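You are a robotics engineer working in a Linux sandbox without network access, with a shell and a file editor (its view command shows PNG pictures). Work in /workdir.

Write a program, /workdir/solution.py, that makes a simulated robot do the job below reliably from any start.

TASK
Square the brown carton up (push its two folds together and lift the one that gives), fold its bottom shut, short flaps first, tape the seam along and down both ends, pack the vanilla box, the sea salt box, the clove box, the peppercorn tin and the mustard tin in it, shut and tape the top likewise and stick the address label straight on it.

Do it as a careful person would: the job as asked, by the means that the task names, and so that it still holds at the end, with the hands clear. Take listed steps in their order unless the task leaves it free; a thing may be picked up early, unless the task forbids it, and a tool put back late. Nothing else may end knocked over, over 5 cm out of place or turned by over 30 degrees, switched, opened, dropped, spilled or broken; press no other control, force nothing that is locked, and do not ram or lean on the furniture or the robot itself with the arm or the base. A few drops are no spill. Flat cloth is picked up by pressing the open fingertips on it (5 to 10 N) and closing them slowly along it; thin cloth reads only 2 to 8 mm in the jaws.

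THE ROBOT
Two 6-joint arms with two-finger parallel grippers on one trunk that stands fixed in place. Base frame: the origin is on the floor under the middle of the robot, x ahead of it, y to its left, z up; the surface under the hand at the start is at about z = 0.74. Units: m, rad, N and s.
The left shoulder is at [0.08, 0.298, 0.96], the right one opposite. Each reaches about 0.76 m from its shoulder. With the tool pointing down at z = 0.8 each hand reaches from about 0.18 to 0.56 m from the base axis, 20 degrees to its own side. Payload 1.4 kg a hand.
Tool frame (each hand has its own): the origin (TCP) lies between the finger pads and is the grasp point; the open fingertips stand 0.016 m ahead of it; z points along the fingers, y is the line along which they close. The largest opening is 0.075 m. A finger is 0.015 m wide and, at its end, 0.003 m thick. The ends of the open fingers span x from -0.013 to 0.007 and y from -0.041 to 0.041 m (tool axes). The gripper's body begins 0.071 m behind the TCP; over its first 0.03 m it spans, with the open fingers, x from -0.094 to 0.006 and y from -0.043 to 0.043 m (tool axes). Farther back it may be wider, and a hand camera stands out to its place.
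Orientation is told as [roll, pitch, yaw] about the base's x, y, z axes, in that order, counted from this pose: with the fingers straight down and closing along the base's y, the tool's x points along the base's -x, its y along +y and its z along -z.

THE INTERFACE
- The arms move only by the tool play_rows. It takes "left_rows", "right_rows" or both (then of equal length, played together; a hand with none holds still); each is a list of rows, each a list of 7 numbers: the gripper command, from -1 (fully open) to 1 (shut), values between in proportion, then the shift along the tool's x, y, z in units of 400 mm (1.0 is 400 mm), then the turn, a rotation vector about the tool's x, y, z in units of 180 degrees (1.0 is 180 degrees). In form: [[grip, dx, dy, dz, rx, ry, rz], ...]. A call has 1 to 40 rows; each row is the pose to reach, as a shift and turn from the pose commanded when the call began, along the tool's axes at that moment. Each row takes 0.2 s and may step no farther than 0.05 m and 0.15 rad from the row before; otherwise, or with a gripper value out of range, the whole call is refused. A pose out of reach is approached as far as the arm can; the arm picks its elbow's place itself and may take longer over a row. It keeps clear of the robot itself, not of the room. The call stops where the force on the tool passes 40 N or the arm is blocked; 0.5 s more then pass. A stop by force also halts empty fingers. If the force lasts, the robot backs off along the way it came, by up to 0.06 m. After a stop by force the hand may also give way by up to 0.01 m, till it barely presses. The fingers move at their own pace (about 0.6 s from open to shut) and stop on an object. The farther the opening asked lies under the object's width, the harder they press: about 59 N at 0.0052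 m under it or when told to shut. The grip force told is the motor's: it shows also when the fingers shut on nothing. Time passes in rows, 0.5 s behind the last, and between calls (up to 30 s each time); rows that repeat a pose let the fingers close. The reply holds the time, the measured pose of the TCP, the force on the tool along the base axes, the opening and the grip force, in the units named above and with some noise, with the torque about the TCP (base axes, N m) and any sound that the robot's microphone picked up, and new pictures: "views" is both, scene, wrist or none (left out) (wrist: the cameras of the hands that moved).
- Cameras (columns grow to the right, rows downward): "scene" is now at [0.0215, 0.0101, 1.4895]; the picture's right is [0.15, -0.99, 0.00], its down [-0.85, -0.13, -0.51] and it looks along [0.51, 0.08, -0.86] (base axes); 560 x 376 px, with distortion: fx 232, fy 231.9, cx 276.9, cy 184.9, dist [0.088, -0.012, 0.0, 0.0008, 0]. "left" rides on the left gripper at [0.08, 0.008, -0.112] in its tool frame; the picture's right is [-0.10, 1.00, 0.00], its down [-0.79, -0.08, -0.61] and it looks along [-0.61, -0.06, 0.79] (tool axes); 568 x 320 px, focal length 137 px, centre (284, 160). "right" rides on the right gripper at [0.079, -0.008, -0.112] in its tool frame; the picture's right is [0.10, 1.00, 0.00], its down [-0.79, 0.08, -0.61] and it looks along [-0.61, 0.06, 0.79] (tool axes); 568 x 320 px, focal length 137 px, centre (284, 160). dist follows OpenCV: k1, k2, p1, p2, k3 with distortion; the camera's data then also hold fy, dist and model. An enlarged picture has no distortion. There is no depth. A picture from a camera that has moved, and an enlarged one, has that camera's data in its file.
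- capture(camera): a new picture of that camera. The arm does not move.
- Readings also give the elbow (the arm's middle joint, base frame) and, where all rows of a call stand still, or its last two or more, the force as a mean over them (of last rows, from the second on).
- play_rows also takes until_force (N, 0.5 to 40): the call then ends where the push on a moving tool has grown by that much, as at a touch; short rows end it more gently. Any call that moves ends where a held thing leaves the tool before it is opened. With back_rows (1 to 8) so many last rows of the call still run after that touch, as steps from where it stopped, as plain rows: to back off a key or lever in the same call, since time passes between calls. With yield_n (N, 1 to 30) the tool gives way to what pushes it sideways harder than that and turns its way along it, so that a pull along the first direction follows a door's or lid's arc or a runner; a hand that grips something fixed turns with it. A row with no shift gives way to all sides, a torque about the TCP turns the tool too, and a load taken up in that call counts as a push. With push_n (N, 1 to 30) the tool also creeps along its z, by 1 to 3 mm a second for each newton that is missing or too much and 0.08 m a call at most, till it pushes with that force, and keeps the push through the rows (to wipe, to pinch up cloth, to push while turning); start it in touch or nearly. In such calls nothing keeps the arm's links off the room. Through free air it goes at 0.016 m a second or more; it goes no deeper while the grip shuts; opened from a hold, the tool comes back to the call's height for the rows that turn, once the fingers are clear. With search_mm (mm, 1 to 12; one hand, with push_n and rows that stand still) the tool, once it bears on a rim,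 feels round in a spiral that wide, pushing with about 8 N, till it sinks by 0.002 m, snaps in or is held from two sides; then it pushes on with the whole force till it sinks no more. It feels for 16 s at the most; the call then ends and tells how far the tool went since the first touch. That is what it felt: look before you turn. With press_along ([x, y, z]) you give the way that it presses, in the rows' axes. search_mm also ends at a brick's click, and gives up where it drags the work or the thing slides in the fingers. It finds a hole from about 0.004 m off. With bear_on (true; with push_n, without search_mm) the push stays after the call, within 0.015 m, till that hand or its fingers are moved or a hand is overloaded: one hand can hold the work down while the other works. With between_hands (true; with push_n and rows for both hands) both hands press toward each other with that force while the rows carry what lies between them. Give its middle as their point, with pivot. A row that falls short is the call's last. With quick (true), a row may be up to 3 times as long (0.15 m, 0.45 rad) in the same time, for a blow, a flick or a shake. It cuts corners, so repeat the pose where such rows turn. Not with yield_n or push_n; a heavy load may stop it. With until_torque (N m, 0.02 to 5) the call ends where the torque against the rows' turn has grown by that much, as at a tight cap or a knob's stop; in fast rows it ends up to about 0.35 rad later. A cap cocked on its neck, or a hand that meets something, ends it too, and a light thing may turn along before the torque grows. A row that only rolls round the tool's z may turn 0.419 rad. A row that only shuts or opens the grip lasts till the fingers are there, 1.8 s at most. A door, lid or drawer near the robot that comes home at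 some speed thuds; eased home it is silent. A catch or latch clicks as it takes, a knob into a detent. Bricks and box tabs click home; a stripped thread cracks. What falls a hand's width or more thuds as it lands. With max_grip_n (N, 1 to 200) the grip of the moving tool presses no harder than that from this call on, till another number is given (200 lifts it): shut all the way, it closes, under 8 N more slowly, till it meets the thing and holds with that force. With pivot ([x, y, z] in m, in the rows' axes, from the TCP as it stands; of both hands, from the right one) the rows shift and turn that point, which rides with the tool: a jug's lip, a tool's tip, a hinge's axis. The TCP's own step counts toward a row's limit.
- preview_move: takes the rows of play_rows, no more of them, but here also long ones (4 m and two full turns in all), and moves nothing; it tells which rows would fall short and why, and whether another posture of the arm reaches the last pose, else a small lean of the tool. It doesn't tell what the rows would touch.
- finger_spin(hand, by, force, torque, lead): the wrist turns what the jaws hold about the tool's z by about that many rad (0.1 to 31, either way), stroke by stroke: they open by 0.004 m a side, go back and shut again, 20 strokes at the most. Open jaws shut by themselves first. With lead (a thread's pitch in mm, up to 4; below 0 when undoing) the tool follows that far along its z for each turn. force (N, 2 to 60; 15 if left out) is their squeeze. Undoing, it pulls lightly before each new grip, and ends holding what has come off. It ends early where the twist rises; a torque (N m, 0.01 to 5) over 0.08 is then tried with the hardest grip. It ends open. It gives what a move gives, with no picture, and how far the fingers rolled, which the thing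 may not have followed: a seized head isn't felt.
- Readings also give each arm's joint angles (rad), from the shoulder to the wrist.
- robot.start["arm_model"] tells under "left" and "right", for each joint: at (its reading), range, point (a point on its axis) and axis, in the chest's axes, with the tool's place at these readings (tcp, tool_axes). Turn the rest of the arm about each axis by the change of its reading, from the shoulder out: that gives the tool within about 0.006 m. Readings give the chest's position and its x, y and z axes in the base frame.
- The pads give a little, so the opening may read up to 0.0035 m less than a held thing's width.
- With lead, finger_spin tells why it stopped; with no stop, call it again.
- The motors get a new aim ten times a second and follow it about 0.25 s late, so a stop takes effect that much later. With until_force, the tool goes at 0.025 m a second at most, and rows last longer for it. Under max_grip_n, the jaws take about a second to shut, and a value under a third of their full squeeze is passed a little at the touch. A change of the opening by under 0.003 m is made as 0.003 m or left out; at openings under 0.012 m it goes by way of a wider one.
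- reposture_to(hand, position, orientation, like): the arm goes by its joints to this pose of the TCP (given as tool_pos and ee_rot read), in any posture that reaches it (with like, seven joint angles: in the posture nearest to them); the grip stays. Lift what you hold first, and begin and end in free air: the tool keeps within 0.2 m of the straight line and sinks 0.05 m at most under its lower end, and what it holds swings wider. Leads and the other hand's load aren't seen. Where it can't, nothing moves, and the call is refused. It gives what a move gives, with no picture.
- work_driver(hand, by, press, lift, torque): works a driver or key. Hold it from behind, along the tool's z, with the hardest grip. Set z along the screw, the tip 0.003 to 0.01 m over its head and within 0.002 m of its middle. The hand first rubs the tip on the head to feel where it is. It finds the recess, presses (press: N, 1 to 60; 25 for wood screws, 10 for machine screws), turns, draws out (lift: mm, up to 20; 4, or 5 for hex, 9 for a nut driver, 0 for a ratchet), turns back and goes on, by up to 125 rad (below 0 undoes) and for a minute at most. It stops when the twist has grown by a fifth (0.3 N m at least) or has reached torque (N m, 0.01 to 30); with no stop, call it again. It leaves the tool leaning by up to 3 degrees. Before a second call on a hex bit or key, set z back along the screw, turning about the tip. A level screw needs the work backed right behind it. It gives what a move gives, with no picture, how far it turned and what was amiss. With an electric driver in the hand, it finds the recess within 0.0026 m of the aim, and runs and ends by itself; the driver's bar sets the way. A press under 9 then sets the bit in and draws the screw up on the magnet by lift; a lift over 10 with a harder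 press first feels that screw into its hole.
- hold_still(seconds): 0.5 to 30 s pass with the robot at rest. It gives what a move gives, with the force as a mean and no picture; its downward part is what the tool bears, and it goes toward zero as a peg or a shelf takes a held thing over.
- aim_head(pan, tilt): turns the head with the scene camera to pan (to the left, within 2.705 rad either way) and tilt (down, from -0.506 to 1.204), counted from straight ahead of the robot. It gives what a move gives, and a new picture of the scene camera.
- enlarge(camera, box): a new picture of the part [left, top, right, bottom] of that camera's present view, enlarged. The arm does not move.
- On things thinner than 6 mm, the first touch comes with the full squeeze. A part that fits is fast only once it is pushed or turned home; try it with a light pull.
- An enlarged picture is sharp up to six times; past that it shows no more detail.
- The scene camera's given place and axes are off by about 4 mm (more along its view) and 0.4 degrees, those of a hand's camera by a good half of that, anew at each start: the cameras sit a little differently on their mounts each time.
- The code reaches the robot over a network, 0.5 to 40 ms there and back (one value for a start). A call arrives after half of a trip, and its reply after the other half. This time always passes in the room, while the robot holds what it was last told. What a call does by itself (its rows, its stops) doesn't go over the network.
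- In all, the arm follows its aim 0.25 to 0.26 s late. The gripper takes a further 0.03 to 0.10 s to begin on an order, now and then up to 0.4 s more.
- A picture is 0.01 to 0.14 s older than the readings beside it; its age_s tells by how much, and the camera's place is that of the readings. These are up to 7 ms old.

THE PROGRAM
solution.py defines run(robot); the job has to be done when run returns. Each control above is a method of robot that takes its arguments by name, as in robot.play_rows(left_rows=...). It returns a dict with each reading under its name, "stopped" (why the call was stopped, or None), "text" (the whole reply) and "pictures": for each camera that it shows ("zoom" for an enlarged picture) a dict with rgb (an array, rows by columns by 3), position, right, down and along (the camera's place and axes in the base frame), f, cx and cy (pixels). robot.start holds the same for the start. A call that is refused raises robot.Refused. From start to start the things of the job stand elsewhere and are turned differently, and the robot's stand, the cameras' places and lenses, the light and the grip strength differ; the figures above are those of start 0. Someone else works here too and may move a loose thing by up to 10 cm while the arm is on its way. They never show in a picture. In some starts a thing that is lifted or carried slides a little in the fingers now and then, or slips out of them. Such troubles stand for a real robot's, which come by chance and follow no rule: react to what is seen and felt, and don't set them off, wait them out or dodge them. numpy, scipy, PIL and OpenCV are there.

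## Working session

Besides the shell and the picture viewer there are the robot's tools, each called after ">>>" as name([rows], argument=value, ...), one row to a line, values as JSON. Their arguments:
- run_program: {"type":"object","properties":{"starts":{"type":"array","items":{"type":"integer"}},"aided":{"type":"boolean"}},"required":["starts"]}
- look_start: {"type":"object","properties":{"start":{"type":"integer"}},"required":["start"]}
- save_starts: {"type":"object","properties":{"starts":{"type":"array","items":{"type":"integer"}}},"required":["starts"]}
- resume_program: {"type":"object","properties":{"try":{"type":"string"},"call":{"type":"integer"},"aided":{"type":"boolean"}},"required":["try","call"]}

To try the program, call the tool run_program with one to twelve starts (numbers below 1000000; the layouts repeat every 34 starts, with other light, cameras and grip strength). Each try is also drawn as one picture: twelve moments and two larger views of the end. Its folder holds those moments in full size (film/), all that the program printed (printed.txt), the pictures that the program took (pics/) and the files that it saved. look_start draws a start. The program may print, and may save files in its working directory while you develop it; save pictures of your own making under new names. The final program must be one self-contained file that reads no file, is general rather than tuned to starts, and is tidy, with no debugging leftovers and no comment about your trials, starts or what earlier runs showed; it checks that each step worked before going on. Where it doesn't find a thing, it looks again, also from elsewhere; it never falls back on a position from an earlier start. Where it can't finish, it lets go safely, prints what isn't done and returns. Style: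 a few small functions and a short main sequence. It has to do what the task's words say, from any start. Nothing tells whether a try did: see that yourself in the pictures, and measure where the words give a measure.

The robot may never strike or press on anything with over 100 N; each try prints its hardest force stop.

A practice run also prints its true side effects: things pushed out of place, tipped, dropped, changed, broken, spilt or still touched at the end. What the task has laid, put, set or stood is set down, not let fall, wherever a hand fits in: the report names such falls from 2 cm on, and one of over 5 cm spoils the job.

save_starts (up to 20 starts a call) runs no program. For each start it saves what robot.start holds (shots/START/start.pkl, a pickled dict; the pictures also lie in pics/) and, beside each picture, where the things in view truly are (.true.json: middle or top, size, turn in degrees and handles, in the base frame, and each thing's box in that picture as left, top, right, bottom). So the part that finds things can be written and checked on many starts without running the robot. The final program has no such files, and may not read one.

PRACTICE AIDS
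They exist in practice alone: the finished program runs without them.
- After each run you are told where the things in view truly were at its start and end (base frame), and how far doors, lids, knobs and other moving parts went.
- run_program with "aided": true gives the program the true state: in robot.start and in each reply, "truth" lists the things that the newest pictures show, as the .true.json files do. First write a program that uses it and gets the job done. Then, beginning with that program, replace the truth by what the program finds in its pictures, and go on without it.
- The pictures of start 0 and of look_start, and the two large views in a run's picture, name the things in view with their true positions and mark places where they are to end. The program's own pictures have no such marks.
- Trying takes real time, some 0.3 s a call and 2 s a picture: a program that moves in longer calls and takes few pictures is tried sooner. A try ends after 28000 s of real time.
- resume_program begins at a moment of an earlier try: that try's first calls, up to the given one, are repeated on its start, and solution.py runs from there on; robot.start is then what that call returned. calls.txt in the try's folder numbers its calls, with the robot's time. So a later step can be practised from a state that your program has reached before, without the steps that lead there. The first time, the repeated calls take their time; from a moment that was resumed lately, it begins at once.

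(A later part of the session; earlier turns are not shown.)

```bash
cd /workdir && cat src/h_carton.py src/k_label.py
```

```text
# ---------------------------------------------------------------- moving and squaring the carton

FINGERTIP = vec(0.004, 0, 0.016)
AT_FOLD = {'left': (vec(0.004, -0.003, 0.016), rx(-33) @ attitude(0, 15), SHUT), 'right': (vec(0.004, 0.0075, 0.016), rx(38) @ attitude(0, 15), 0.009)}
OFF_FOLD = vec(0.004, 0.13, 0.02)
FLAT_RIM = np.vstack([grid(np.linspace(-0.126, 0.126, 13), (-0.255, 0.105), [0]), grid((-0.126, 0.126), np.linspace(-0.255, 0.105, 19), [0])])


def fixtures(bench):
    """What has to stay where it is, as obstacles."""
    return bench.boxes(bench.carton, *bench.items)


def choose_site(bench):
    """Choose where the carton is worked on, in easy reach and clear of the feeder, the leaflet and the table's edge."""
    spots = grid(np.arange(0.39, 0.47, 0.005), np.arange(-0.02, 0.13, 0.005), [0.8])
    room = np.min([distance(spots, box) for box in fixtures(bench)[1:]], 0)
    score = np.minimum(room - 0.24, 0) + np.minimum(bench.inside(spots) - 0.11, 0) - 0.3 * np.linalg.norm(spots[:, :2] - (0.425, 0), axis=1)
    bench.site = vec(*spots[score.argmax(), :2], 0)


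def site_zone(bench):
    return upright(bench.site[0] + 0.015, bench.site[1], (0.36, 0.4, 0.1), TABLE)


def fold(angle):
    """Where the right fold is when the carton has opened by an angle, from the middle of the wall that it lies on."""
    return vec(0, -LENGTH / 2 - WIDTH * np.cos(angle * DEG), 0.002 + WIDTH * np.sin(angle * DEG))


def flat_room(bench, places):
    """The gap that the flat carton leaves to the fixtures at some places."""
    rims = (places * vec(1, 1, 0) + (TABLE + 0.005) * Z)[..., None, :] + FLAT_RIM @ np.swapaxes(rz(places[..., 2]), -1, -2)
    return np.min([distance(rims, box).min(-1) for box in fixtures(bench)[1:]], 0)


def rate_squaring(bench, places):
    """How good some places of the flat carton are for squaring it; under zero they will not do."""
    origins, frames = places * vec(1, 1, 0) + TABLE * Z, rz(places[:, 2])
    scores = [100 * flat_room(bench, places), 100 * bench.inside(origins + frames @ fold(0)) - 3, 100 * bench.inside(origins) - 7, 100 * places[:, 0] - 34]
    for hand, path in zip(bench.hands, ([vec(0.004, 0.117, 0.002), OFF_FOLD], [fold(2) + vec(0.004, -0.012, 0), fold(45), fold(90), fold(135)])):
        hand.tip, axes, opening = AT_FOLD[hand.side]
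        q, margin = hand.solve(origins[:, None] + np.array(path) @ np.swapaxes(frames, 1, 2), (frames @ axes)[:, None])
        scores += [6 * margin.min(1) - 0.06, 100 * clearance(hand, q, opening, fixtures(bench)[1:]).min(1) - 1.4]
        lifting = origins + frames @ vec(-0.018, 0.12 * hand.sign, 0.118), frames @ ry(-30 if hand.sign > 0 else -68) @ attitude(-90 * hand.sign, 52, 180)
        scores.append(10 * hand.solve(*lifting)[1] - 0.8 * (hand.sign > 0))
    return np.min(scores, 0)


def slide_path(start, via, goal):
    """Places of the flat carton on the way from start by via to goal; its middle moves in straight lines."""
    middle = lambda place, sign: place + sign * apply(rz(place[..., 2]), WIDTH / 2 * Y)
    t = np.linspace(0, 1, 7)[:, None]
    a, b, c = (middle(place, -1)[..., None, :] for place in np.broadcast_arrays(start, via, goal))
    return middle(np.concatenate([a + t * (b - a), b + t[1:] * (c - b)], -2), 1)


def plan_slide(bench):
    """The way of the flat carton to a place where it can be squared, as a list of places."""
    start = bench.carton.place
    places = np.vstack([start, grid(np.arange(0.36, 0.51, 0.02), np.arange(-0.04, 0.25, 0.02), range(-30, 31, 10))])
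    effort = np.linalg.norm((places - start) * vec(1, 1, 0.002), axis=1) + np.linalg.norm((places - bench.site) * vec(1, 1, 0.003), axis=1)
    goal = places[(np.minimum(rate_squaring(bench, places), 1.2) - 3 * effort + 0.3 * (places == start).all(1)).argmax()]
    detours = grid(np.arange(-0.09, 0.1, 0.03), np.arange(-0.09, 0.1, 0.03), vec(-0.4, 0, 0.4) * (goal - start)[2])
    paths = slide_path(start, slide_path(start, start, goal)[9] + detours, goal)
    room = np.minimum(flat_room(bench, paths), np.minimum(0.012, flat_room(bench, start) + np.linspace(0, 0.04, 13)))
    support = bench.inside(paths - apply(rz(paths[..., 2]), WIDTH / 2 * Y)).min(1)
    return paths[(room.sum(1) + np.minimum(support - 0.07, 0) - 0.05 * np.linalg.norm(detours * vec(1, 1, 0.001), axis=1)).argmax()]


def squaring_zone(bench):
    """Where the flat carton and the hands will pass, as boxes."""
    path = plan_slide(bench)
    flat = lambda place, y, size: block(vec(*place[:2], TABLE) + rz(place[2]) @ (y * Y), rz(place[2]), size)
    return [flat(place, -0.075, (0.27, 0.38, 0.1)) for place in path[1:]] + [flat(path[-1], 0.06, (0.28, 0.24, 0.1)), site_zone(bench)]


def slide(bench, path):
    """Slide the flat carton along some places with a fingertip of each hand."""
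    middles = path * vec(1, 1, 0) - apply(rz(path[:, 2]), WIDTH / 2 * Y) + (TABLE + 0.008) * Z
    turns, back = rz(path[:, 2] - path[:, 2].mean()), np.clip(0.43 - middles[:, 0].mean(), -0.03, 0.03)
    routes = {}
    for hand in bench.hands:
        hand.tip = FINGERTIP
        points = [way(p, attitude(-45 * hand.sign, 30), push=-6 * Z) for p in middles + turns @ vec(back, 0.095 * hand.sign, 0)]
        routes[hand] = suited(hand, points, SHUT, bench.boxes(bench.carton)[1:], range(-75, 76, 15), range(-24, 9, 8), middles[:, 1].mean())
    bench.approach({hand: way(route[0]['p'] + 0.04 * Z, route[0]['R'], opening=SHUT) for hand, route in routes.items()})
    bench.move({hand: [way(route[0]['p']), dict(route[0], rows=3)] for hand, route in routes.items()}, 0.06)
    bench.track({hand: route[1:] + route[-1:] for hand, route in routes.items()}, 6.0, np.diag([1.0, 1, 0]))
    bench.move({hand: [way(hand.pose()[0], push=np.zeros(3)), way(hand.pose()[0] + 0.06 * Z)] for hand in routes}, 0.08)


def lay_out(bench):
    """Bring the flat carton to where both hands get at its folds."""
    for _ in range(8):
        carton = bench.see_carton(0.5, 0.01)
        path = plan_slide(bench)
        if np.linalg.norm((path[-1] - carton.place) * vec(1, 1, 0.002)) < 0.03 and rate_squaring(bench, carton.place[None])[0] > 0:
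            return
        within = (np.abs(path - carton.place) < vec(0.15, 0.15, 36)).all(1)
        path = path[:max(2, within.cumprod().sum())]
        slide(bench, path[np.unique(np.linspace(0, len(path) - 1, 5).round().astype(int))])
        carton.place = path[-1]
    raise Failed('the flat carton does not slide into place')


def on_table(carton, point):
    return carton.at(*point - (BOARD + WIDTH / 2) * Z)


def meet_folds(bench, start):
    """Set a fingertip behind the left fold and push the carton against it with another. Gives how far that one lies off its fold."""
    (left, right), carton = bench.hands, bench.carton
    F = carton.frame()[1]
    outside = {left: on_table(carton, vec(0.004, LENGTH / 2 + 0.008, 0.002)), right: on_table(carton, fold(start) + vec(0.004, -0.012, 0))}
    for hand in outside:
        hand.tip = AT_FOLD[hand.side][0]
    bench.approach({hand: way(outside[hand] + 0.025 * Z, F @ AT_FOLD[hand.side][1], opening=AT_FOLD[hand.side][2]) for hand in outside})
    bench.move({hand: way(outside[hand], push=-1.5 * Z * (hand is left or start < 8)) for hand in outside}, 0.05)
    raised = (right.pose()[0] - outside[right])[2] + 0.001
    carton.place = carton.place + F @ vec(0, (left.pose()[0] - outside[left]) @ F @ Y + 0.011, 0)
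    end = on_table(carton, fold(start)) + raised * Z
    bench.move({right: [way(outside[right] + raised * Z, push=np.zeros(3)), way(end), way(push=F @ (4 * Y))]}, 0.03)
    bench.move({left: way(push=F @ vec(0, -6, -2)), right: way(push=F @ (6 * Y))})
    return raised * Z + F @ Y * ((right.pose()[0] - end) @ F @ Y)


def open_tube(bench, start, force):
    """Push the folds together and lift the right one till the carton is square."""
    (left, right), carton = bench.hands, bench.carton
    offset, F = meet_folds(bench, start), carton.frame()[1]
    apart = lambda: np.linalg.norm(left.pose()[0] - right.pose()[0])
    chord = lambda angle: np.linalg.norm(fold(angle) - vec(0, LENGTH / 2, 0.002))

    def bend(angles, force):
        pushes = [F @ rx(-angle) @ vec(0, np.interp(angle, [20, 40, 60], [force, min(force, 7), 3.5]), 1.5) for angle in angles]
        bench.move({right: [way(on_table(carton, fold(angle)) + offset, push=push) for angle, push in zip(angles, pushes)],
                    left: [way(push=-push * vec(1, 1, 0) - 2 * Z) for push in pushes]}, 0.05)

    slack = apart() - chord(start)
    if start < 40:
        bend([start + 3, *np.arange(start + 3, 44, 3), 44], force)
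        if abs(apart() - chord(44) - slack) > 0.013:
            bend([30, 20, 10, 3], 3)
            raise Failed('the folds did not give')
    bend(np.arange(np.clip(start, 44, 86) + 4, 93, 4), force)


def square_up(bench, forces):
    """Open the carton and bend it well past square, so that it springs back to square."""
    (left, right), carton = bench.hands, bench.carton
    if bench.see_carton(25, 0.01 if carton.shear > 170 else 3).shear > 170:
        carton.shear = 178.0
        lay_out(bench)
    open_tube(bench, 180 - carton.shear, next(forces))
    F, carton.shear = carton.frame()[1], 88.0
    bench.move({left: [way(push=np.zeros(3)), way(on_table(carton, OFF_FOLD))]})
    bench.park(left, wide=True)
    press = lambda angle, force: way(on_table(carton, fold(angle)), push=force * F @ vec(0, 0.2 - np.cos(angle * DEG), -np.sin(angle * DEG)))
    bench.move({right: [press(angle, 4) for angle in range(96, 137, 4)]})
    bench.wait(30)
    bench.move({right: [press(angle, 1) for angle in range(130, 105, -4)]})
    bench.move({right: [way(on_table(carton, fold(100) + 0.012 * Z), push=np.zeros(3)), way(on_table(carton, fold(90) + vec(0, -0.07, 0.04)))]}, 0.05)
    bench.park(right)
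    if abs(bench.see_carton(25).shear - 90) > 8:
        raise Failed('the carton does not stay square')


def lifting_route(bench, hand, middles, frames):
    """Waypoints on which two fingertips go to an end wall, go along with the carton and leave it.
    Their pads grip only while the fingers stand within 40 degrees of square to the wall."""
    hand.tip, t = vec(0.005, 0, 0.016), np.clip(np.linspace(-1 / 3, 4 / 3, 11), 0, 1)
    near, up = (0.035, 0.018) if bench.carton.standing else (0.022, 0.038)
    away = np.outer([1] + [0] * 9 + [1], (0, 0.02 * hand.sign, 0.012))
    places = middles + frames @ vec(-near, 0.1085 * hand.sign, up) + away
    g = grid((15, 30, *range(40, 81, 5)), (26, 32, 38), (26, 32, 38, 48, 58)[:3 + 2 * bench.carton.braced()], (0, 8))
    axes = frames @ ry(-g[:, :1] - g[:, 3:] * (t - 0.5)) @ attitude(-90 * hand.sign, 90 - g[:, 1:2] - t ** 3 * (g[:, 2:3] - g[:, 1:2]), 180)
    score = rate(hand, np.broadcast_to(places, axes.shape[:-1]), axes, 0.05, bench.boxes(bench.carton)) - (((g - (55, 32, 32, 0)) / (50, 40, 16, 10)) ** 2).sum(1)
    return [way(p, R, push=-9 * hand.sign * frame @ Y) for p, R, frame in zip(places, axes[score.argmax()], frames)]


def lift_to_site(bench, after, angle):
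    """Take the carton between both hands by its ends, turn its near side up by an angle and set it down as it is to be after."""
    carton, t = bench.carton, np.linspace(0, 1, 7)
    (start, F), end = carton.frame(), after.frame()[0]
    frames = np.array([F] * 2 + list(rz((1 - t) * carton.place[2]) @ ry(angle * t)) + [ry(angle)] * 2)
    lowest = ((np.vstack(carton.solids()).reshape(-1, 3) - start) @ F @ frames[2:-2, 2].T).min(0)
    middles = np.array([start] * 2 + [vec(*(start + k * (end - start))[:2], TABLE + 0.02 - z) for k, z in zip(t, lowest)] + [end] * 2)
    routes = {hand: lifting_route(bench, hand, middles, frames) for hand in bench.hands}
    bench.approach({hand: dict(route[0], opening=0.05) for hand, route in routes.items()})
    bench.move({hand: [way(route[1]['p']), dict(route[1], rows=3)] for hand, route in routes.items()}, 0.05)
    if abs(np.linalg.norm(bench.left.pose()[0] - bench.right.pose()[0]) - 0.217) > 0.018:
        raise Failed('the hands did not get the carton between them')
    bench.move({hand: route[2:-2] for hand, route in routes.items()}, 0.1)
    before = carton.but(place=after.place)
    vars(carton).update(vars(after))
    bench.move({hand: [route[-2], way(push=route[-2]['push'] - Z, rows=2), way(push=np.zeros(3)), way(route[-1]['p'])] for hand, route in routes.items()}, 0.05)
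    try:
        bench.see_carton()
    except Failed:
        vars(carton).update(vars(before))
        raise


def roll_over(bench, standing):
    """Turn the carton's near side up, so that it stands if it lay and lies if it stood."""
    carton = bench.see_carton()
    if (np.abs(carton.place - bench.site) > vec(0.025, 0.035, 10)).any():
        lift_to_site(bench, carton.but(place=bench.site), 0)
    if carton.standing != standing:
        low, high = (carton.low, carton.high) if carton.standing else (np.where(carton.high > 60, 90.0, 0.0), np.zeros(4))
        lift_to_site(bench, carton.but(place=bench.site, standing=standing, low=low, high=high, shear=90.0), 90)


def spin(bench, goal, sides):
    """Turn the standing carton on the table between fingertips, at its ends or at its long sides, where the open right hand keeps it in line."""
    carton, routes = bench.carton, {}
    start, above = carton.place, 0.02 if carton.low.min() < 60 else 0.03
    for hand in bench.hands:
        hand.tip, points, lining = FINGERTIP, [], sides and hand is bench.right
        for t, gap in [(0, 0.025), *[(t, 0) for t in np.linspace(0, 1, 7)], (1, 0.025)]:
            place = start + t * (goal - start)
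            (middle, F), yaw = carton.frame(place), place[2]
            out = hand.sign * F @ (X if sides else Y)
            if hand is bench.left:
                axes = attitude(-92 if sides else 0.9 * yaw - 90, 58)
            else:
                axes = attitude(yaw, 58) if sides else attitude(80 + 0.14 * yaw, 62, 0.35 * yaw)
            points.append(way(middle + out * ((WIDTH if sides else LENGTH) / 2 + BOARD + gap) + above * Z, axes, push=-(5 + 2 * sides) * out, opening=OPEN * lining))
        routes[hand] = suited(hand, points, OPEN * lining, bench.boxes(carton), [0] if lining else range(-20, 21, 10), range(-18, 13, 6))
    bench.approach({hand: route[0] for hand, route in routes.items()})
    bench.move({hand: [way(route[1]['p']), dict(route[1], rows=3)] for hand, route in routes.items()}, 0.05)
    bench.move({hand: route[2:-1] for hand, route in routes.items()}, 0.08)
    carton.place = goal + vec(0, 0, (start - goal)[2] * (0 if sides else 0.2))
    bench.move({hand: [way(push=np.zeros(3)), way(route[-1]['p'])] for hand, route in routes.items()}, 0.05)


def steer(bench, goal):
    """Bring the standing carton to a place, and see it there."""
    for _ in range(6):
        now = bench.see_carton().place
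        if (np.abs(now - goal) < vec(0.018, 0.018, 6)).all():
            return bench.carton
        sides = now[2] > (33 if goal[2] > 45 else 50)
        yaw = max(goal[2], 38) if sides else min(1.15 * goal[2] - 0.15 * now[2], 52)
        part = np.clip((yaw - now[2]) / (goal[2] - now[2]), 0, 1) if abs(goal[2] - now[2]) > 15 else 1
        spin(bench, vec(*(now + part * (goal - now))[:2], yaw), sides)
    raise Failed('the carton does not turn into place')


# ---------------------------------------------------------------- the label

PINCH, PINCHED = vec(-0.003, 0, 0.016), np.column_stack([Z, -X, -Y])
LABEL_END, PEEL = vec(-0.047, 0, 0.075), np.array([(-0.038, 0, 0.005), (0, 0, -0.001), (-0.03, 0, 0.01), (-0.06, 0, 0.11)])


def find_label(view, end, axes, spread):
    """Fit the label to a view, near a guess of its pinched end and its axes; spread is how far
    it may be shifted along these and turned about two of them. Gives end and axes, or None."""
    pose = lambda n: (end + axes @ n[:3], axes @ rz(n[3]) @ ry(n[4]))
    sheet = lambda end, axes: [prism(block(end + axes @ (0.047 * X), axes, (0.114, 0.076, 0.0004)))]
    image = view.closed(white(view), end, 0.008)
    numbers, met = match(lambda n: [(view, sheet(*pose(n)))], [image], np.zeros(5), np.array(spread), (0.02, *CLOSING_IN))
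    return pose(numbers) if met[0] > 0.45 and view.contrast(image, sheet(*pose(numbers))) > 0.3 else None


def label_in_scene(bench, end, axes, spread):
    return find_label(bench.zoom(end + grid((-0.06, 0.15), (-0.08, 0.08), [0]) @ axes.T), end, axes, spread)


def peeling(bench, carton):
    """The best tool axes, in the label's frame, for pinching and peeling it beside a carton, with their score."""
    bench.right.tip, g, F = PINCH, grid((-8, 0, 8), (45, 52, 60)), bench.label.frame()[1]
    axes, places = attitude(g[:, 0], g[:, 1], -90), np.broadcast_to(bench.label.at(*LABEL_END) + PEEL @ F.T, (len(g), 4, 3))
    score = rate(bench.right, places, F @ axes[:, None].repeat(4, 1), 0.04, bench.boxes(bench.carton) + carton.boxes(), 0.03)
    score += (g[:, 1] - 60) / 40 - np.abs(g[:, 0]) / 16
    return score.max(), axes[score.argmax()]


def take_label(bench, label, deeper):
    """Pinch the end of the label that stands out of the feeder, and peel it off."""
    hand, axes, end, F = bench.right, peeling(bench, bench.carton)[1], label.at(*LABEL_END), label.frame()[1]
    bench.approach({hand: way(end + F @ PEEL[0], F @ axes, opening=0.04)})
    seen = find_label(bench.alone(bench.glance(hand, end + grid((-0.04, 0.13), (-0.07, 0.07), [0]) @ F.T), label), end, F, (0.01, 0.01, 0.008, 10, 0.01))
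    if not seen:
        raise Failed('the label is not where it was')
    at, off, up = (way(seen[0] + seen[1] @ (step + deeper * X), seen[1] @ axes) for step in PEEL[1:])
    bench.move({hand: at}, 0.05)
    bench.settle(hand)
    bench.move({hand: [way(opening=0.02, rows=3), way(opening=SHUT, rows=5)]})
    if hand.width > 0.003:
        bench.move({hand: [way(opening=0.03, rows=3), off]}, 0.05)
        raise Failed('the fingers met the feeder')
    bench.move({hand: [off, up]}, 0.05)


def on_flap(carton, y, z):
    """A point over the middle line of the label's place on the near top flap."""
    return carton.at(-0.027, y, 0.0535 + z)


def labelling(bench, carton, askew=0.0):
    """The best way for the right hand to roll the label down from its far end on: a score and waypoints."""
    angles, leans = vec(60, 40, 30, 20, 10, 0) * DEG, vec(65, 60, 55, 50)
    places = np.array([on_flap(carton, 0.094 * np.cos(a) - 0.057, 0.005 + 0.094 * np.sin(a)) for a in angles])
    axes = np.repeat(carton.frame()[1] @ attitude(-90, leans, -90)[:, None] @ ry(askew), len(places), 1)
    score = rate(bench.right, np.broadcast_to(places, axes.shape[:-1]), axes, 0.02, fixtures(bench)) - (65 - leans) / 20
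    return score.max(), [way(p, R) for p, R in zip(places, axes[score.argmax()])]


def wiping(bench, carton):
    """The best way for the left hand down on the label's far end, clear of the right hand, and along the label: a score and waypoints."""
    bench.left.tip, g = vec(0, 0, 0.016), grid(range(-180, -149, 5), range(50, 69, 6))
    places = np.array([on_flap(carton, y, z) for y, z in ((-0.045, 0.04), (-0.045, 0.003), (0.05, 0.003))])
    axes = np.repeat(carton.frame()[1] @ attitude(g[:, 0], g[:, 1])[:, None], len(places), 1)
    score = rate(bench.left, np.broadcast_to(places, axes.shape[:-1]), axes, SHUT, fixtures(bench)) - (((g - (-180, 56)) / 20) ** 2).sum(1)
    return score.max(), [way(p, R) for p, R in zip(places, axes[score.argmax()])]


def choose_labelling_place(bench):
    """Choose where the carton stands to be labelled; it points away from the robot, which keeps the arms apart."""
    places = bench.carton.place * vec(1, 1, 0) + grid(vec(-0.04, -0.02, 0), vec(-0.06, -0.04, -0.02, 0, 0.02), [82])
    room = np.min([distance(places * vec(1, 1, 0) + 0.8 * Z, box) for box in fixtures(bench)[1:]], 0)
    cartons = [bench.carton.but(place=place) for place in places]
    score = np.array([min(peeling(bench, carton)[0], 1.5) + min(labelling(bench, carton)[0], 2.4) + min(wiping(bench, carton)[0], 2.2) for carton in cartons])
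    score += 100 * np.minimum(room - 0.16, 0) + 100 * np.minimum(bench.inside(places) - 0.11, 0) - np.abs(places - bench.carton.place) @ vec(8, 8, 0)
    return places[score.argmax()]


def fetch_label(bench, label, depths):
    """Take the label and see how it lies in the fingers; gives the waypoints that roll it down."""
    hand, carton = bench.right, bench.carton
    take_label(bench, label, next(depths))
    hand.load = np.array([[-0.003 + x, 0, z, 0.02] for x in (-0.025, 0.025) for z in (0.046, 0.096)])
    over_carton = way(on_flap(carton, 0.07, 0.085), carton.frame()[1] @ attitude(-90, 75, -90))
    for point in over_carton, way(vec(0.5, -0.25, 1.0), attitude(0, 80, -90)):
        bench.approach({hand: point})
        end, R = hand.pose()
        seen = label_in_scene(bench, end, R @ PINCHED, (0.005, 0.005, 0.002, 5, 8))
        if seen:
            bench.approach({hand: over_carton})
            hand.tip, across = PINCH + (seen[0] - end) @ R * vec(1, 0, 1), seen[1][:, 1] @ R
            return labelling(bench, carton, np.arctan2(-across[2], -across[0]) / DEG)[1]
    hand.load = np.zeros((0, 4))
    raise Failed('the hand did not get the label')


def stick_label(bench, arc):
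    """Lay the label on the near top flap, along the seam, and wipe it on."""
    (left, right), carton = bench.hands, bench.carton
    F = carton.frame()[1]
    bench.move({right: arc}, 0.04)
    right.load = np.zeros((0, 4))
    above, down, end = wiping(bench, carton)[1]
    bench.approach({left: dict(above, opening=SHUT)})
    bench.move({left: [down, way(push=-9 * Z, rows=3)]}, 0.05)
    free = arc[-1]['p'] + 0.01 * arc[-1]['R'][:, 1] * np.sign(arc[-1]['R'][2, 1])
    bench.move({right: [way(free, opening=0.02, rows=4), way(free + 0.04 * F @ Y), way(free + F @ vec(-0.09, 0.05, 0.04))]}, 0.05)
    bench.park(right)
    bench.move({left: end}, 0.04)
    lift_off(bench, left)
    bench.see_carton()
    axes = carton.frame()[1] @ rz(-90)
    seen = label_in_scene(bench, on_flap(carton, 0.047, 0), axes, (0.015, 0.01, 0.001, 8, 0.01))
    if not seen or seen[1][:, 0] @ axes[:, 0] < np.cos(8 * DEG):
        raise Failed('the label does not lie straight on the carton')
```

```bash
cd /workdir && cat src/j_tape.py src/l_main.py
```

```text
# ---------------------------------------------------------------- the tape

GUN_MASS, GUN_CENTRE, ROLLER = 0.5, vec(0.02, -0.005, 0.029), vec(0.1415, -0.0505, 0.029)
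GUN_SPHERES = np.array([[*vec(0.035, 0.009, 0.029) + rz(a) @ (0.03 * X), 0.028] for a in range(0, 360, 60)] + [[0.1, -0.035, 0.029, 0.028]]
                       + [[0.1415, -0.0505, z, 0.013] for z in (0.013, 0.045)] + [[u, -0.0173, 0.029, 0.016] for u in (-0.14, -0.11, -0.03)])
TAPING = vec(-0.052, -0.0173, 0.025), attitude(0, 8, 180)
HUB = drum(upright(0.035, 0.009, (0.07, 0.07, 0.0004), 0.0548))


def carrying(lean):
    return vec(-0.07, -0.0173, 0.025), attitude(0, lean)


def hold_gun(hand, hold, point=np.zeros(3), lifted=False):
    """Let a point of the gun be the hand's tip; hold is the tool's place and axes in the gun's frame."""
    place, axes = hold
    hand.tip, hand.centre, hand.mass = (point - place) @ axes, (GUN_CENTRE - place) @ axes, GUN_MASS * lifted
    hand.load = np.column_stack([(GUN_SPHERES[:, :3] - place) @ axes, GUN_SPHERES[:, 3]])[:len(GUN_SPHERES) * lifted]


def rate_gun(bench, hold, places, lift):
    hold_gun(bench.right, hold)
    origins = (places * vec(1, 1, 0) + TABLE * Z)[:, None] + np.outer((0, lift), Z)
    return rate(bench.right, origins, (rz(places[:, 2]) @ hold[1])[:, None], 0.06, bench.boxes(bench.gun, bench.carton, *bench.items))


def choose_gun_rest(bench):
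    """Choose where the gun is laid between the grip that fetches it and the one that tapes with it."""
    places = grid(np.arange(0.3, 0.53, 0.02), np.arange(-0.58, -0.27, 0.02), range(40, 101, 10))
    centres = (places * vec(1, 1, 0) + TABLE * Z)[:, None] + GUN_SPHERES[:, :3] @ np.swapaxes(rz(places[:, 2]), 1, 2)
    room = np.min([distance(centres, box) - GUN_SPHERES[:, 3] for box in bench.label.boxes() + [site_zone(bench)]], (0, 2))
    score = rate_gun(bench, TAPING, places, 0.12) + np.minimum(rate_gun(bench, carrying(26), places, 0.07), 2)
    score += 150 * np.minimum(room - 0.025, 0) + 150 * np.minimum(bench.inside(centres[:, :7]).min(1) - 0.025, 0)
    bench.gun_rest = places[(score - 3 * np.linalg.norm((places - bench.gun.place)[:, :2], axis=1)).argmax()]


def roller(carton, hold, y, z, tilt, along=0.0, up=0.0):
    """A waypoint for the gun's roller, from the middle of the seam, with the gun tilted back and pushing along the seam and up."""
    F = carton.frame()[1]
    return way(carton.at(0, y, 0.054 + z), F @ rx(-tilt) @ ry(90) @ rx(180) @ hold[1], push=F @ vec(0, along, up))


def rolling(bench):
    return lambda *station: roller(bench.carton, bench.held[bench.right], *station)


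def choose_slant(bench):
    """Choose where the carton stands for the long flaps and the tape, so that the gun gets down both of its ends."""
    places = bench.site * vec(1, 1, 0) + grid(np.arange(-0.01, 0.08, 0.015), np.arange(-0.045, 0.03, 0.015), range(59, 75, 3))
    stations = (-0.135, -0.05, 3), (-0.135, 0.06, 8), (-0.02, 0.012, 0), (0.102, 0.012, 25), (0.13, 0, 55), (0.1205, -0.052, 55), (0.15, -0.04, 30)
    hold_gun(bench.right, TAPING, ROLLER, True)
    score = np.zeros(len(places))
    for low in (0.0, 90.0):
        paths = [[roller(bench.carton.but(place=place, standing=True, low=np.full(4, low)), TAPING, *station) for station in stations] for place in places]
        score += rate(bench.right, *(np.array([[point[k] for point in path] for path in paths]) for k in 'pR'), 0.022, bench.boxes(bench.gun, bench.carton, *bench.items))
    hold_gun(bench.right, TAPING)
    score += 100 * np.minimum(bench.inside(places) - 0.125, 0) - (((places - vec(0.465, 0, 65)) / vec(0.07, 0.07, 12)) ** 2).sum(1)
    bench.slant = places[score.argmax()]


def see_hold(bench, *spread):
    """Correct the hold on the gun by how its hub shows to the hand's camera, and tell whether it will do for taping.
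    spread is how far the gun may have slid along its axes and pivoted between the fingers."""
    hand, (place, axes) = bench.right, bench.held[bench.right]
    view, (p, R) = bench.glance(hand), forward(hand.base, hand.q)[:2]
    model = lambda n: [(view, [p + (HUB - place - n[:3]) @ ry(n[3]) @ axes @ R.T])]
    numbers, met = match(model, [view.colour(2, 14, 0.3).astype(np.float32)], np.zeros(4), vec(*spread), (0.025, *CLOSING_IN, 0.002))
    if met[0] > 0.6:
        place, axes = bench.held[hand] = place + numbers[:3], ry(numbers[3]) @ axes
    return met[0] > 0.6 and np.linalg.norm(place - TAPING[0]) < 0.02 and np.linalg.norm(rotvec(axes @ TAPING[1].T)) < 7 * DEG


def take_gun(bench, hold, lift):
    """Grip the gun by its handle and lift it."""
    hand, gun = bench.right, bench.gun
    hold_gun(hand, hold)
    bench.approach({hand: way(gun.at(0, 0, 0.07), gun.frame()[1] @ hold[1], opening=0.06)})
    if not bench.sight(hand, gun):
        raise Failed('the tape gun is not where it was')
    bench.move({hand: [way(gun.at(0, 0, 0.04), gun.frame()[1] @ hold[1]), way(gun.at(0, 0, 0))]}, 0.08)
    if hand.lag() < 0.014:
        bench.move({hand: way(opening=SHUT, rows=5)}, max_grip_n=200)
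    if abs(hand.width - 0.021) > 0.005:
        bench.move({hand: [way(opening=0.06, rows=3), way(gun.at(0, 0, 0.07))]}, 0.1)
        raise Failed('the hand did not get the tape gun')
    hold_gun(hand, hold, lifted=True)
    bench.held[hand], bench.gun_home = hold, gun.place if bench.gun_home is None else bench.gun_home
    if hold is TAPING:
        see_hold(bench, 0.005, 0.003, 0.005, 0.01)
    bench.move({hand: way(gun.at(0, 0, lift))}, 0.08)


def lay_gun(bench, place, lift):
    """Lay the gun down at a place."""
    hand, gun, hold = bench.right, bench.gun, bench.held[bench.right]
    origin, R = gun.frame(place)
    hold_gun(hand, hold, lifted=True)
    bench.travel(hand, way(origin + lift * Z, R @ hold[1]), bench.boxes(gun), 0.12)
    bench.settle(hand)
    bench.move({hand: way(origin + 0.006 * Z)}, 0.08)
    hold_gun(hand, hold)
    gun.place = place
    del bench.held[hand]
    bench.move({hand: [way(origin, rows=3), way(opening=0.06, rows=4), way(origin + 0.08 * Z)]}, 0.1)


def carry_gun(bench, gun, place):
    """Move the gun to another place on the table, and see that it lies there."""
    for _ in range(3):
        if (np.abs(wrap(gun.place - place)) < vec(0.015, 0.015, 8)).all():
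            return
        hold = carrying(max(range(10, 51, 8), key=lambda lean: rate_gun(bench, carrying(lean), np.array([gun.place, place]), 0.07).min() - lean / 60))
        take_gun(bench, hold, 0.07)
        lay_gun(bench, place, 0.07)
        if not bench.sight(bench.right, gun):
            raise Failed('the tape gun does not lie where it was put')


def hold_flaps(bench, x, y, axes, opening, force):
    """Press on the long flaps with the left hand."""
    hand, carton = bench.left, bench.carton
    hand.tip = vec(0, 0, 0.016)
    above, down = suited(hand, [way(carton.at(x, y, z), axes) for z in (0.12 if x == 0 else 0.08, 0.056)], opening, fixtures(bench), (-10, 0, 10), (-5, 0, 5, 10)[:4 if x else 2])
    bench.approach({hand: dict(above, opening=opening)})
    bench.move({hand: [dict(down, push=-0.6 * force * Z * (x == 0)), way(push=-force * Z)]}, 0.05)
    if hand.pose()[0][2] > down['p'][2] + 0.012:
        raise Failed('the long flaps do not stay down')


def lift_off(bench, hand):
    bench.move({hand: [way(hand.pose()[0], push=np.zeros(3)), way(hand.pose()[0] + 0.04 * Z)]}, 0.06)


def bracing(bench, along, force):
    """A waypoint for the left hand where it is, pushing along the seam and down."""
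    return way(push=bench.carton.frame()[1] @ vec(0, along, -force))


def round_edge(bench):
    """Press the tape's end to the far end wall, and roll it up that wall and, without leaving the card, over its edge."""
    (left, right), carton, at = bench.hands, bench.carton, rolling(bench)
    along = lambda: (right.pose()[0] - carton.at(0, 0, 0)) @ carton.frame()[1] @ Y
    bench.move({right: [at(-0.137, -0.048, 3), at(-0.1205, -0.048, 3)]}, 0.04)
    bench.move({right: [at(-0.1205, -0.048, 3, 8.5), way(rows=3), at(-0.1205, -0.03, 3, 8.5), at(-0.1205, -0.012, 3, 4)], left: bracing(bench, -4, 16)}, 0.04)
    carton.place = carton.place + rz(carton.place[2]) @ Y * max(along() + 0.114, 0)
    wall = along()
    for z in np.arange(-0.002, 0.045, 0.006):
        bench.move({right: at(-0.1205, z, 3, 4)}, 0.04)
        if along() > wall + 0.003:
            y = max(along(), -0.09)
            return bench.move({right: [at(y, z + 0.003, 0, 1), at(y, 0.012, 0, 0, -4), way(rows=2)], left: bracing(bench, 0, 12)}, 0.04)
    raise Failed('the roller did not get over the edge')


def start_strip(bench, gun):
    """Lay the tape up the far end wall and along half of the seam; the top also tells how far the gun has slid in the fingers."""
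    right, at = bench.right, rolling(bench)
    if right not in bench.held:
        carry_gun(bench, gun, bench.gun_rest)
        take_gun(bench, TAPING, 0.12)
    hold_gun(right, bench.held[right], ROLLER, True)
    bench.travel(right, at(-0.135, 0.06, 8), bench.boxes(gun), 0.12)
    bench.move({right: [at(-0.14, 0.04, 3), way(rows=2)]}, 0.06)
    if not see_hold(bench, 0.01, 0.0005, 0.0005, 10):
        bench.move({right: at(-0.135, 0.07, 8)}, 0.06)
        lay_gun(bench, bench.gun_rest, 0.12)
        raise Failed('the tape gun has slipped in the fingers')
    hold_gun(right, bench.held[right], ROLLER, True)
    bench.move({right: [at(-0.14, 0.03, 3), way(rows=2)]}, 0.06)
    bench.settle(right)
    round_edge(bench)
    right.tip = right.tip + ((right.pose()[0] - right.pose(right.goal)[0])[2] + 0.001) * X @ bench.held[right][1]
    bench.heard = ''
    bench.move({right: [way(push=-7 * Z), at(-0.02, 0.012, 0, 0, -7)]}, 0.04)
    if 'rip' not in bench.sounds():
        bench.move({right: at(-0.02, 0.06, 0)}, 0.05)
        raise Failed('the tape did not stick')


def finish_strip(bench):
    """Roll the tape along the rest of the seam and down the near end wall, and cut it by tilting the gun."""
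    (left, right), at = bench.hands, rolling(bench)
    bench.move({right: [at(0.05, 0.012, 5, 0, -7), at(0.102, 0.012, 25, 0, -7), at(0.105, 0.012, 25), at(0.128, 0.012, 45), at(0.131, -0.02, 55)]}, 0.04)
    if right.lag() > 0.008:
        bench.move({right: at(0.131, -0.02, 55)})
        bench.settle(right)
    bench.move({right: [at(0.1205, -0.02, 55), at(0.1205, -0.02, 55, -8)], left: [way(), bracing(bench, 4.5, 18)]}, 0.03)
    bench.heard = ''
    bench.move({right: at(0.1205, -0.052, 55, -8)}, 0.04)
    for tilt in (45, 38, 30, 22, 14):
        if 'snap' not in bench.sounds():
            bench.move({right: at(0.1205, -0.052, tilt, -8)}, 0.03)
    bench.move({right: [way(push=np.zeros(3)), at(0.15, -0.04, 30)], left: bracing(bench, 0, 10)}, 0.04)
    bench.move({right: [at(0.15, 0.05, 20), at(-0.1, 0.08, 10)]}, 0.1)
    if 'snap' not in bench.sounds():
        raise Failed('the tape was not cut')


def taped(bench):
    """Whether the tape's deeper colour shows all along the seam and well down the near end."""
    carton = bench.carton
    view, top = bench.close_up(carton), HEIGHT / 2 + BOARD
    line = [(y, top) for y in np.linspace(-0.09, 0.095, 12)] + [(LENGTH / 2 + BOARD, top - down) for down in (0.018, 0.026, 0.034)]
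    depth = cv2.cvtColor(cv2.GaussianBlur(view.rgb, (0, 0), 1.5), cv2.COLOR_RGB2HSV)[..., 1]
    across = view.sample(depth, view.project(np.array([[carton.at(x, y, z) for x in (-0.055, 0.055, -0.008, 0.008)] for y, z in line])))
    return (across[:, 2:].max(1) - across[:, :2].min(1) > 0.13).all()


def tape_seam(bench):
    """Tape the seam between the long flaps, and down both ends."""
    left = bench.left
    insist(bench, carry_gun, bench.gun, bench.gun_rest)
    see_long_flaps(bench)
    carton = steer(bench, bench.slant)
    hold_flaps(bench, 0, 0.06, carton.frame()[1] @ attitude(-90, 37), 0.05, 12)
    carton.high[:] = 90
    insist(bench, start_strip, bench.gun, keep=True)
    bench.move({left: [way(push=np.zeros(3)), way(carton.at(0, 0.08, 0.084))]}, 0.05)
    hold_flaps(bench, 0.053, 0.03, attitude(-92, 68), 0.02, 14)
    finish_strip(bench)
    lay_gun(bench, bench.gun_rest, 0.12)
    lift_off(bench, left)
    bench.see_carton(flaps=0.01)
    if not taped(bench):
        raise Failed('the tape does not cover the seam')


# ---------------------------------------------------------------- the job

def clear_hands(bench, hands):
    """Stop pushing and take empty hands away, whichever of them can go first."""
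    nudges = [{hand: way(hand.pose()[0] + 0.012 * vec(0, hand.sign, 1))} for hand in hands]
    for routes in [{hand: way(q=hand.q, push=np.zeros(3)) for hand in hands}] + nudges:
        with contextlib.suppress(Failed):
            bench.move(routes)
    for hand in hands:
        with contextlib.suppress(Failed):
            bench.park(hand)
    bench.park(*hands)
    for hand in hands:
        hand.reckon()


def let_go(bench, keep=False):
    """Set down what is held and clear the hands; if keep, the left hand and the gun stay as they are."""
    for hand, held in list(bench.held.items()):
        bench.move({hand: way(opening=SHUT, rows=6)})
        if hand.width < 0.008:
            if isinstance(held, Grip) and bench.carton.standing and distance(hand.pose()[0] * vec(1, 1, 0), upright(*bench.carton.place[:2], (WIDTH, LENGTH, 0))) < 0.001:
                bench.packed.append(held.thing)
            hand.load, hand.mass = np.zeros((0, 4)), 0.0
            del bench.held[hand]
        elif isinstance(held, Grip):
            boxes, held.width = bench.boxes(held.thing), hand.width
            points = held.setting(*free_spots(bench, hand, held.thing, [site_zone(bench)]), boxes, hand.base)[1]
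            bench.approach({hand: points[0]}, boxes)
            lay(bench, held, points[1], held.width + 0.02, points[:1])
        elif not keep:
            lay_gun(bench, bench.gun.place, 0.08)
    hands = [hand for hand in bench.hands[keep:] if hand not in bench.held]
    if hands:
        clear_hands(bench, hands)


def insist(bench, step, *details, keep=False):
    """Do a step; where it goes wrong, let go, look for the thing that it is about, and try again."""
    for attempt in range(5):
        try:
            if attempt:
                let_go(bench, keep)
                if details and isinstance(details[0], Thing) and details[0] not in bench.packed and bench.right not in bench.held:
                    bench.seek(details[:1], 1 if details[0] in bench.items else -1)
            return step(bench, *details)
        except Failed as trouble:
            if attempt == 4:
                raise
            print('Trying again:', trouble)


def prepare(bench):
    insist(bench, survey)
    insist(bench, calibrate, np.random.default_rng(0))
    choose_site(bench)
    choose_slant(bench)
    choose_gun_rest(bench)
    make_room(bench, squaring_zone(bench))


def square_carton(bench):
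    insist(bench, square_up, itertools.cycle((18, 22, 25)))
    insist(bench, roll_over, True)


def shut_bottom(bench):
    insist(bench, shut_flaps, 150, 60)


def tape_carton(bench):
    insist(bench, tape_seam)


def pack_goods(bench):
    insist(bench, steer, bench.site)
    insist(bench, roll_over, False)
    insist(bench, roll_over, True)
    insist(bench, spread_short_flaps)
    for thing in bench.items:
        insist(bench, pack, thing)


def shut_top(bench):
    insist(bench, shut_flaps, 132, 30)


def put_gun_back(bench):
    insist(bench, carry_gun, bench.gun, bench.gun_home)


def label_carton(bench):
    insist(bench, steer, choose_labelling_place(bench))
    stick_label(bench, insist(bench, fetch_label, bench.label, iter((0, 0.004, -0.003, 0.008, 0.012))))


STEPS = [('looking over the table', prepare), ('squaring the carton', square_carton), ('shutting its bottom', shut_bottom),
         ('taping its bottom', tape_carton), ('packing it', pack_goods), ('shutting its top', shut_top), ('taping its top', tape_carton),
         ('putting the tape gun back', put_gun_back), ('sticking the label on', label_carton)]


def run(robot):
    bench, steps = Bench(robot), list(STEPS)
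    try:
        while steps:
            steps[0][1](bench)
            steps.pop(0)
    except (Failed, robot.Refused) as trouble:
        print('Stopped: %s. Not done: %s.' % (trouble, ', '.join(name for name, _ in steps)))
    try:
        let_go(bench)
    except (Failed, robot.Refused) as trouble:
        print('The hands are not clear: %s.' % trouble)
```

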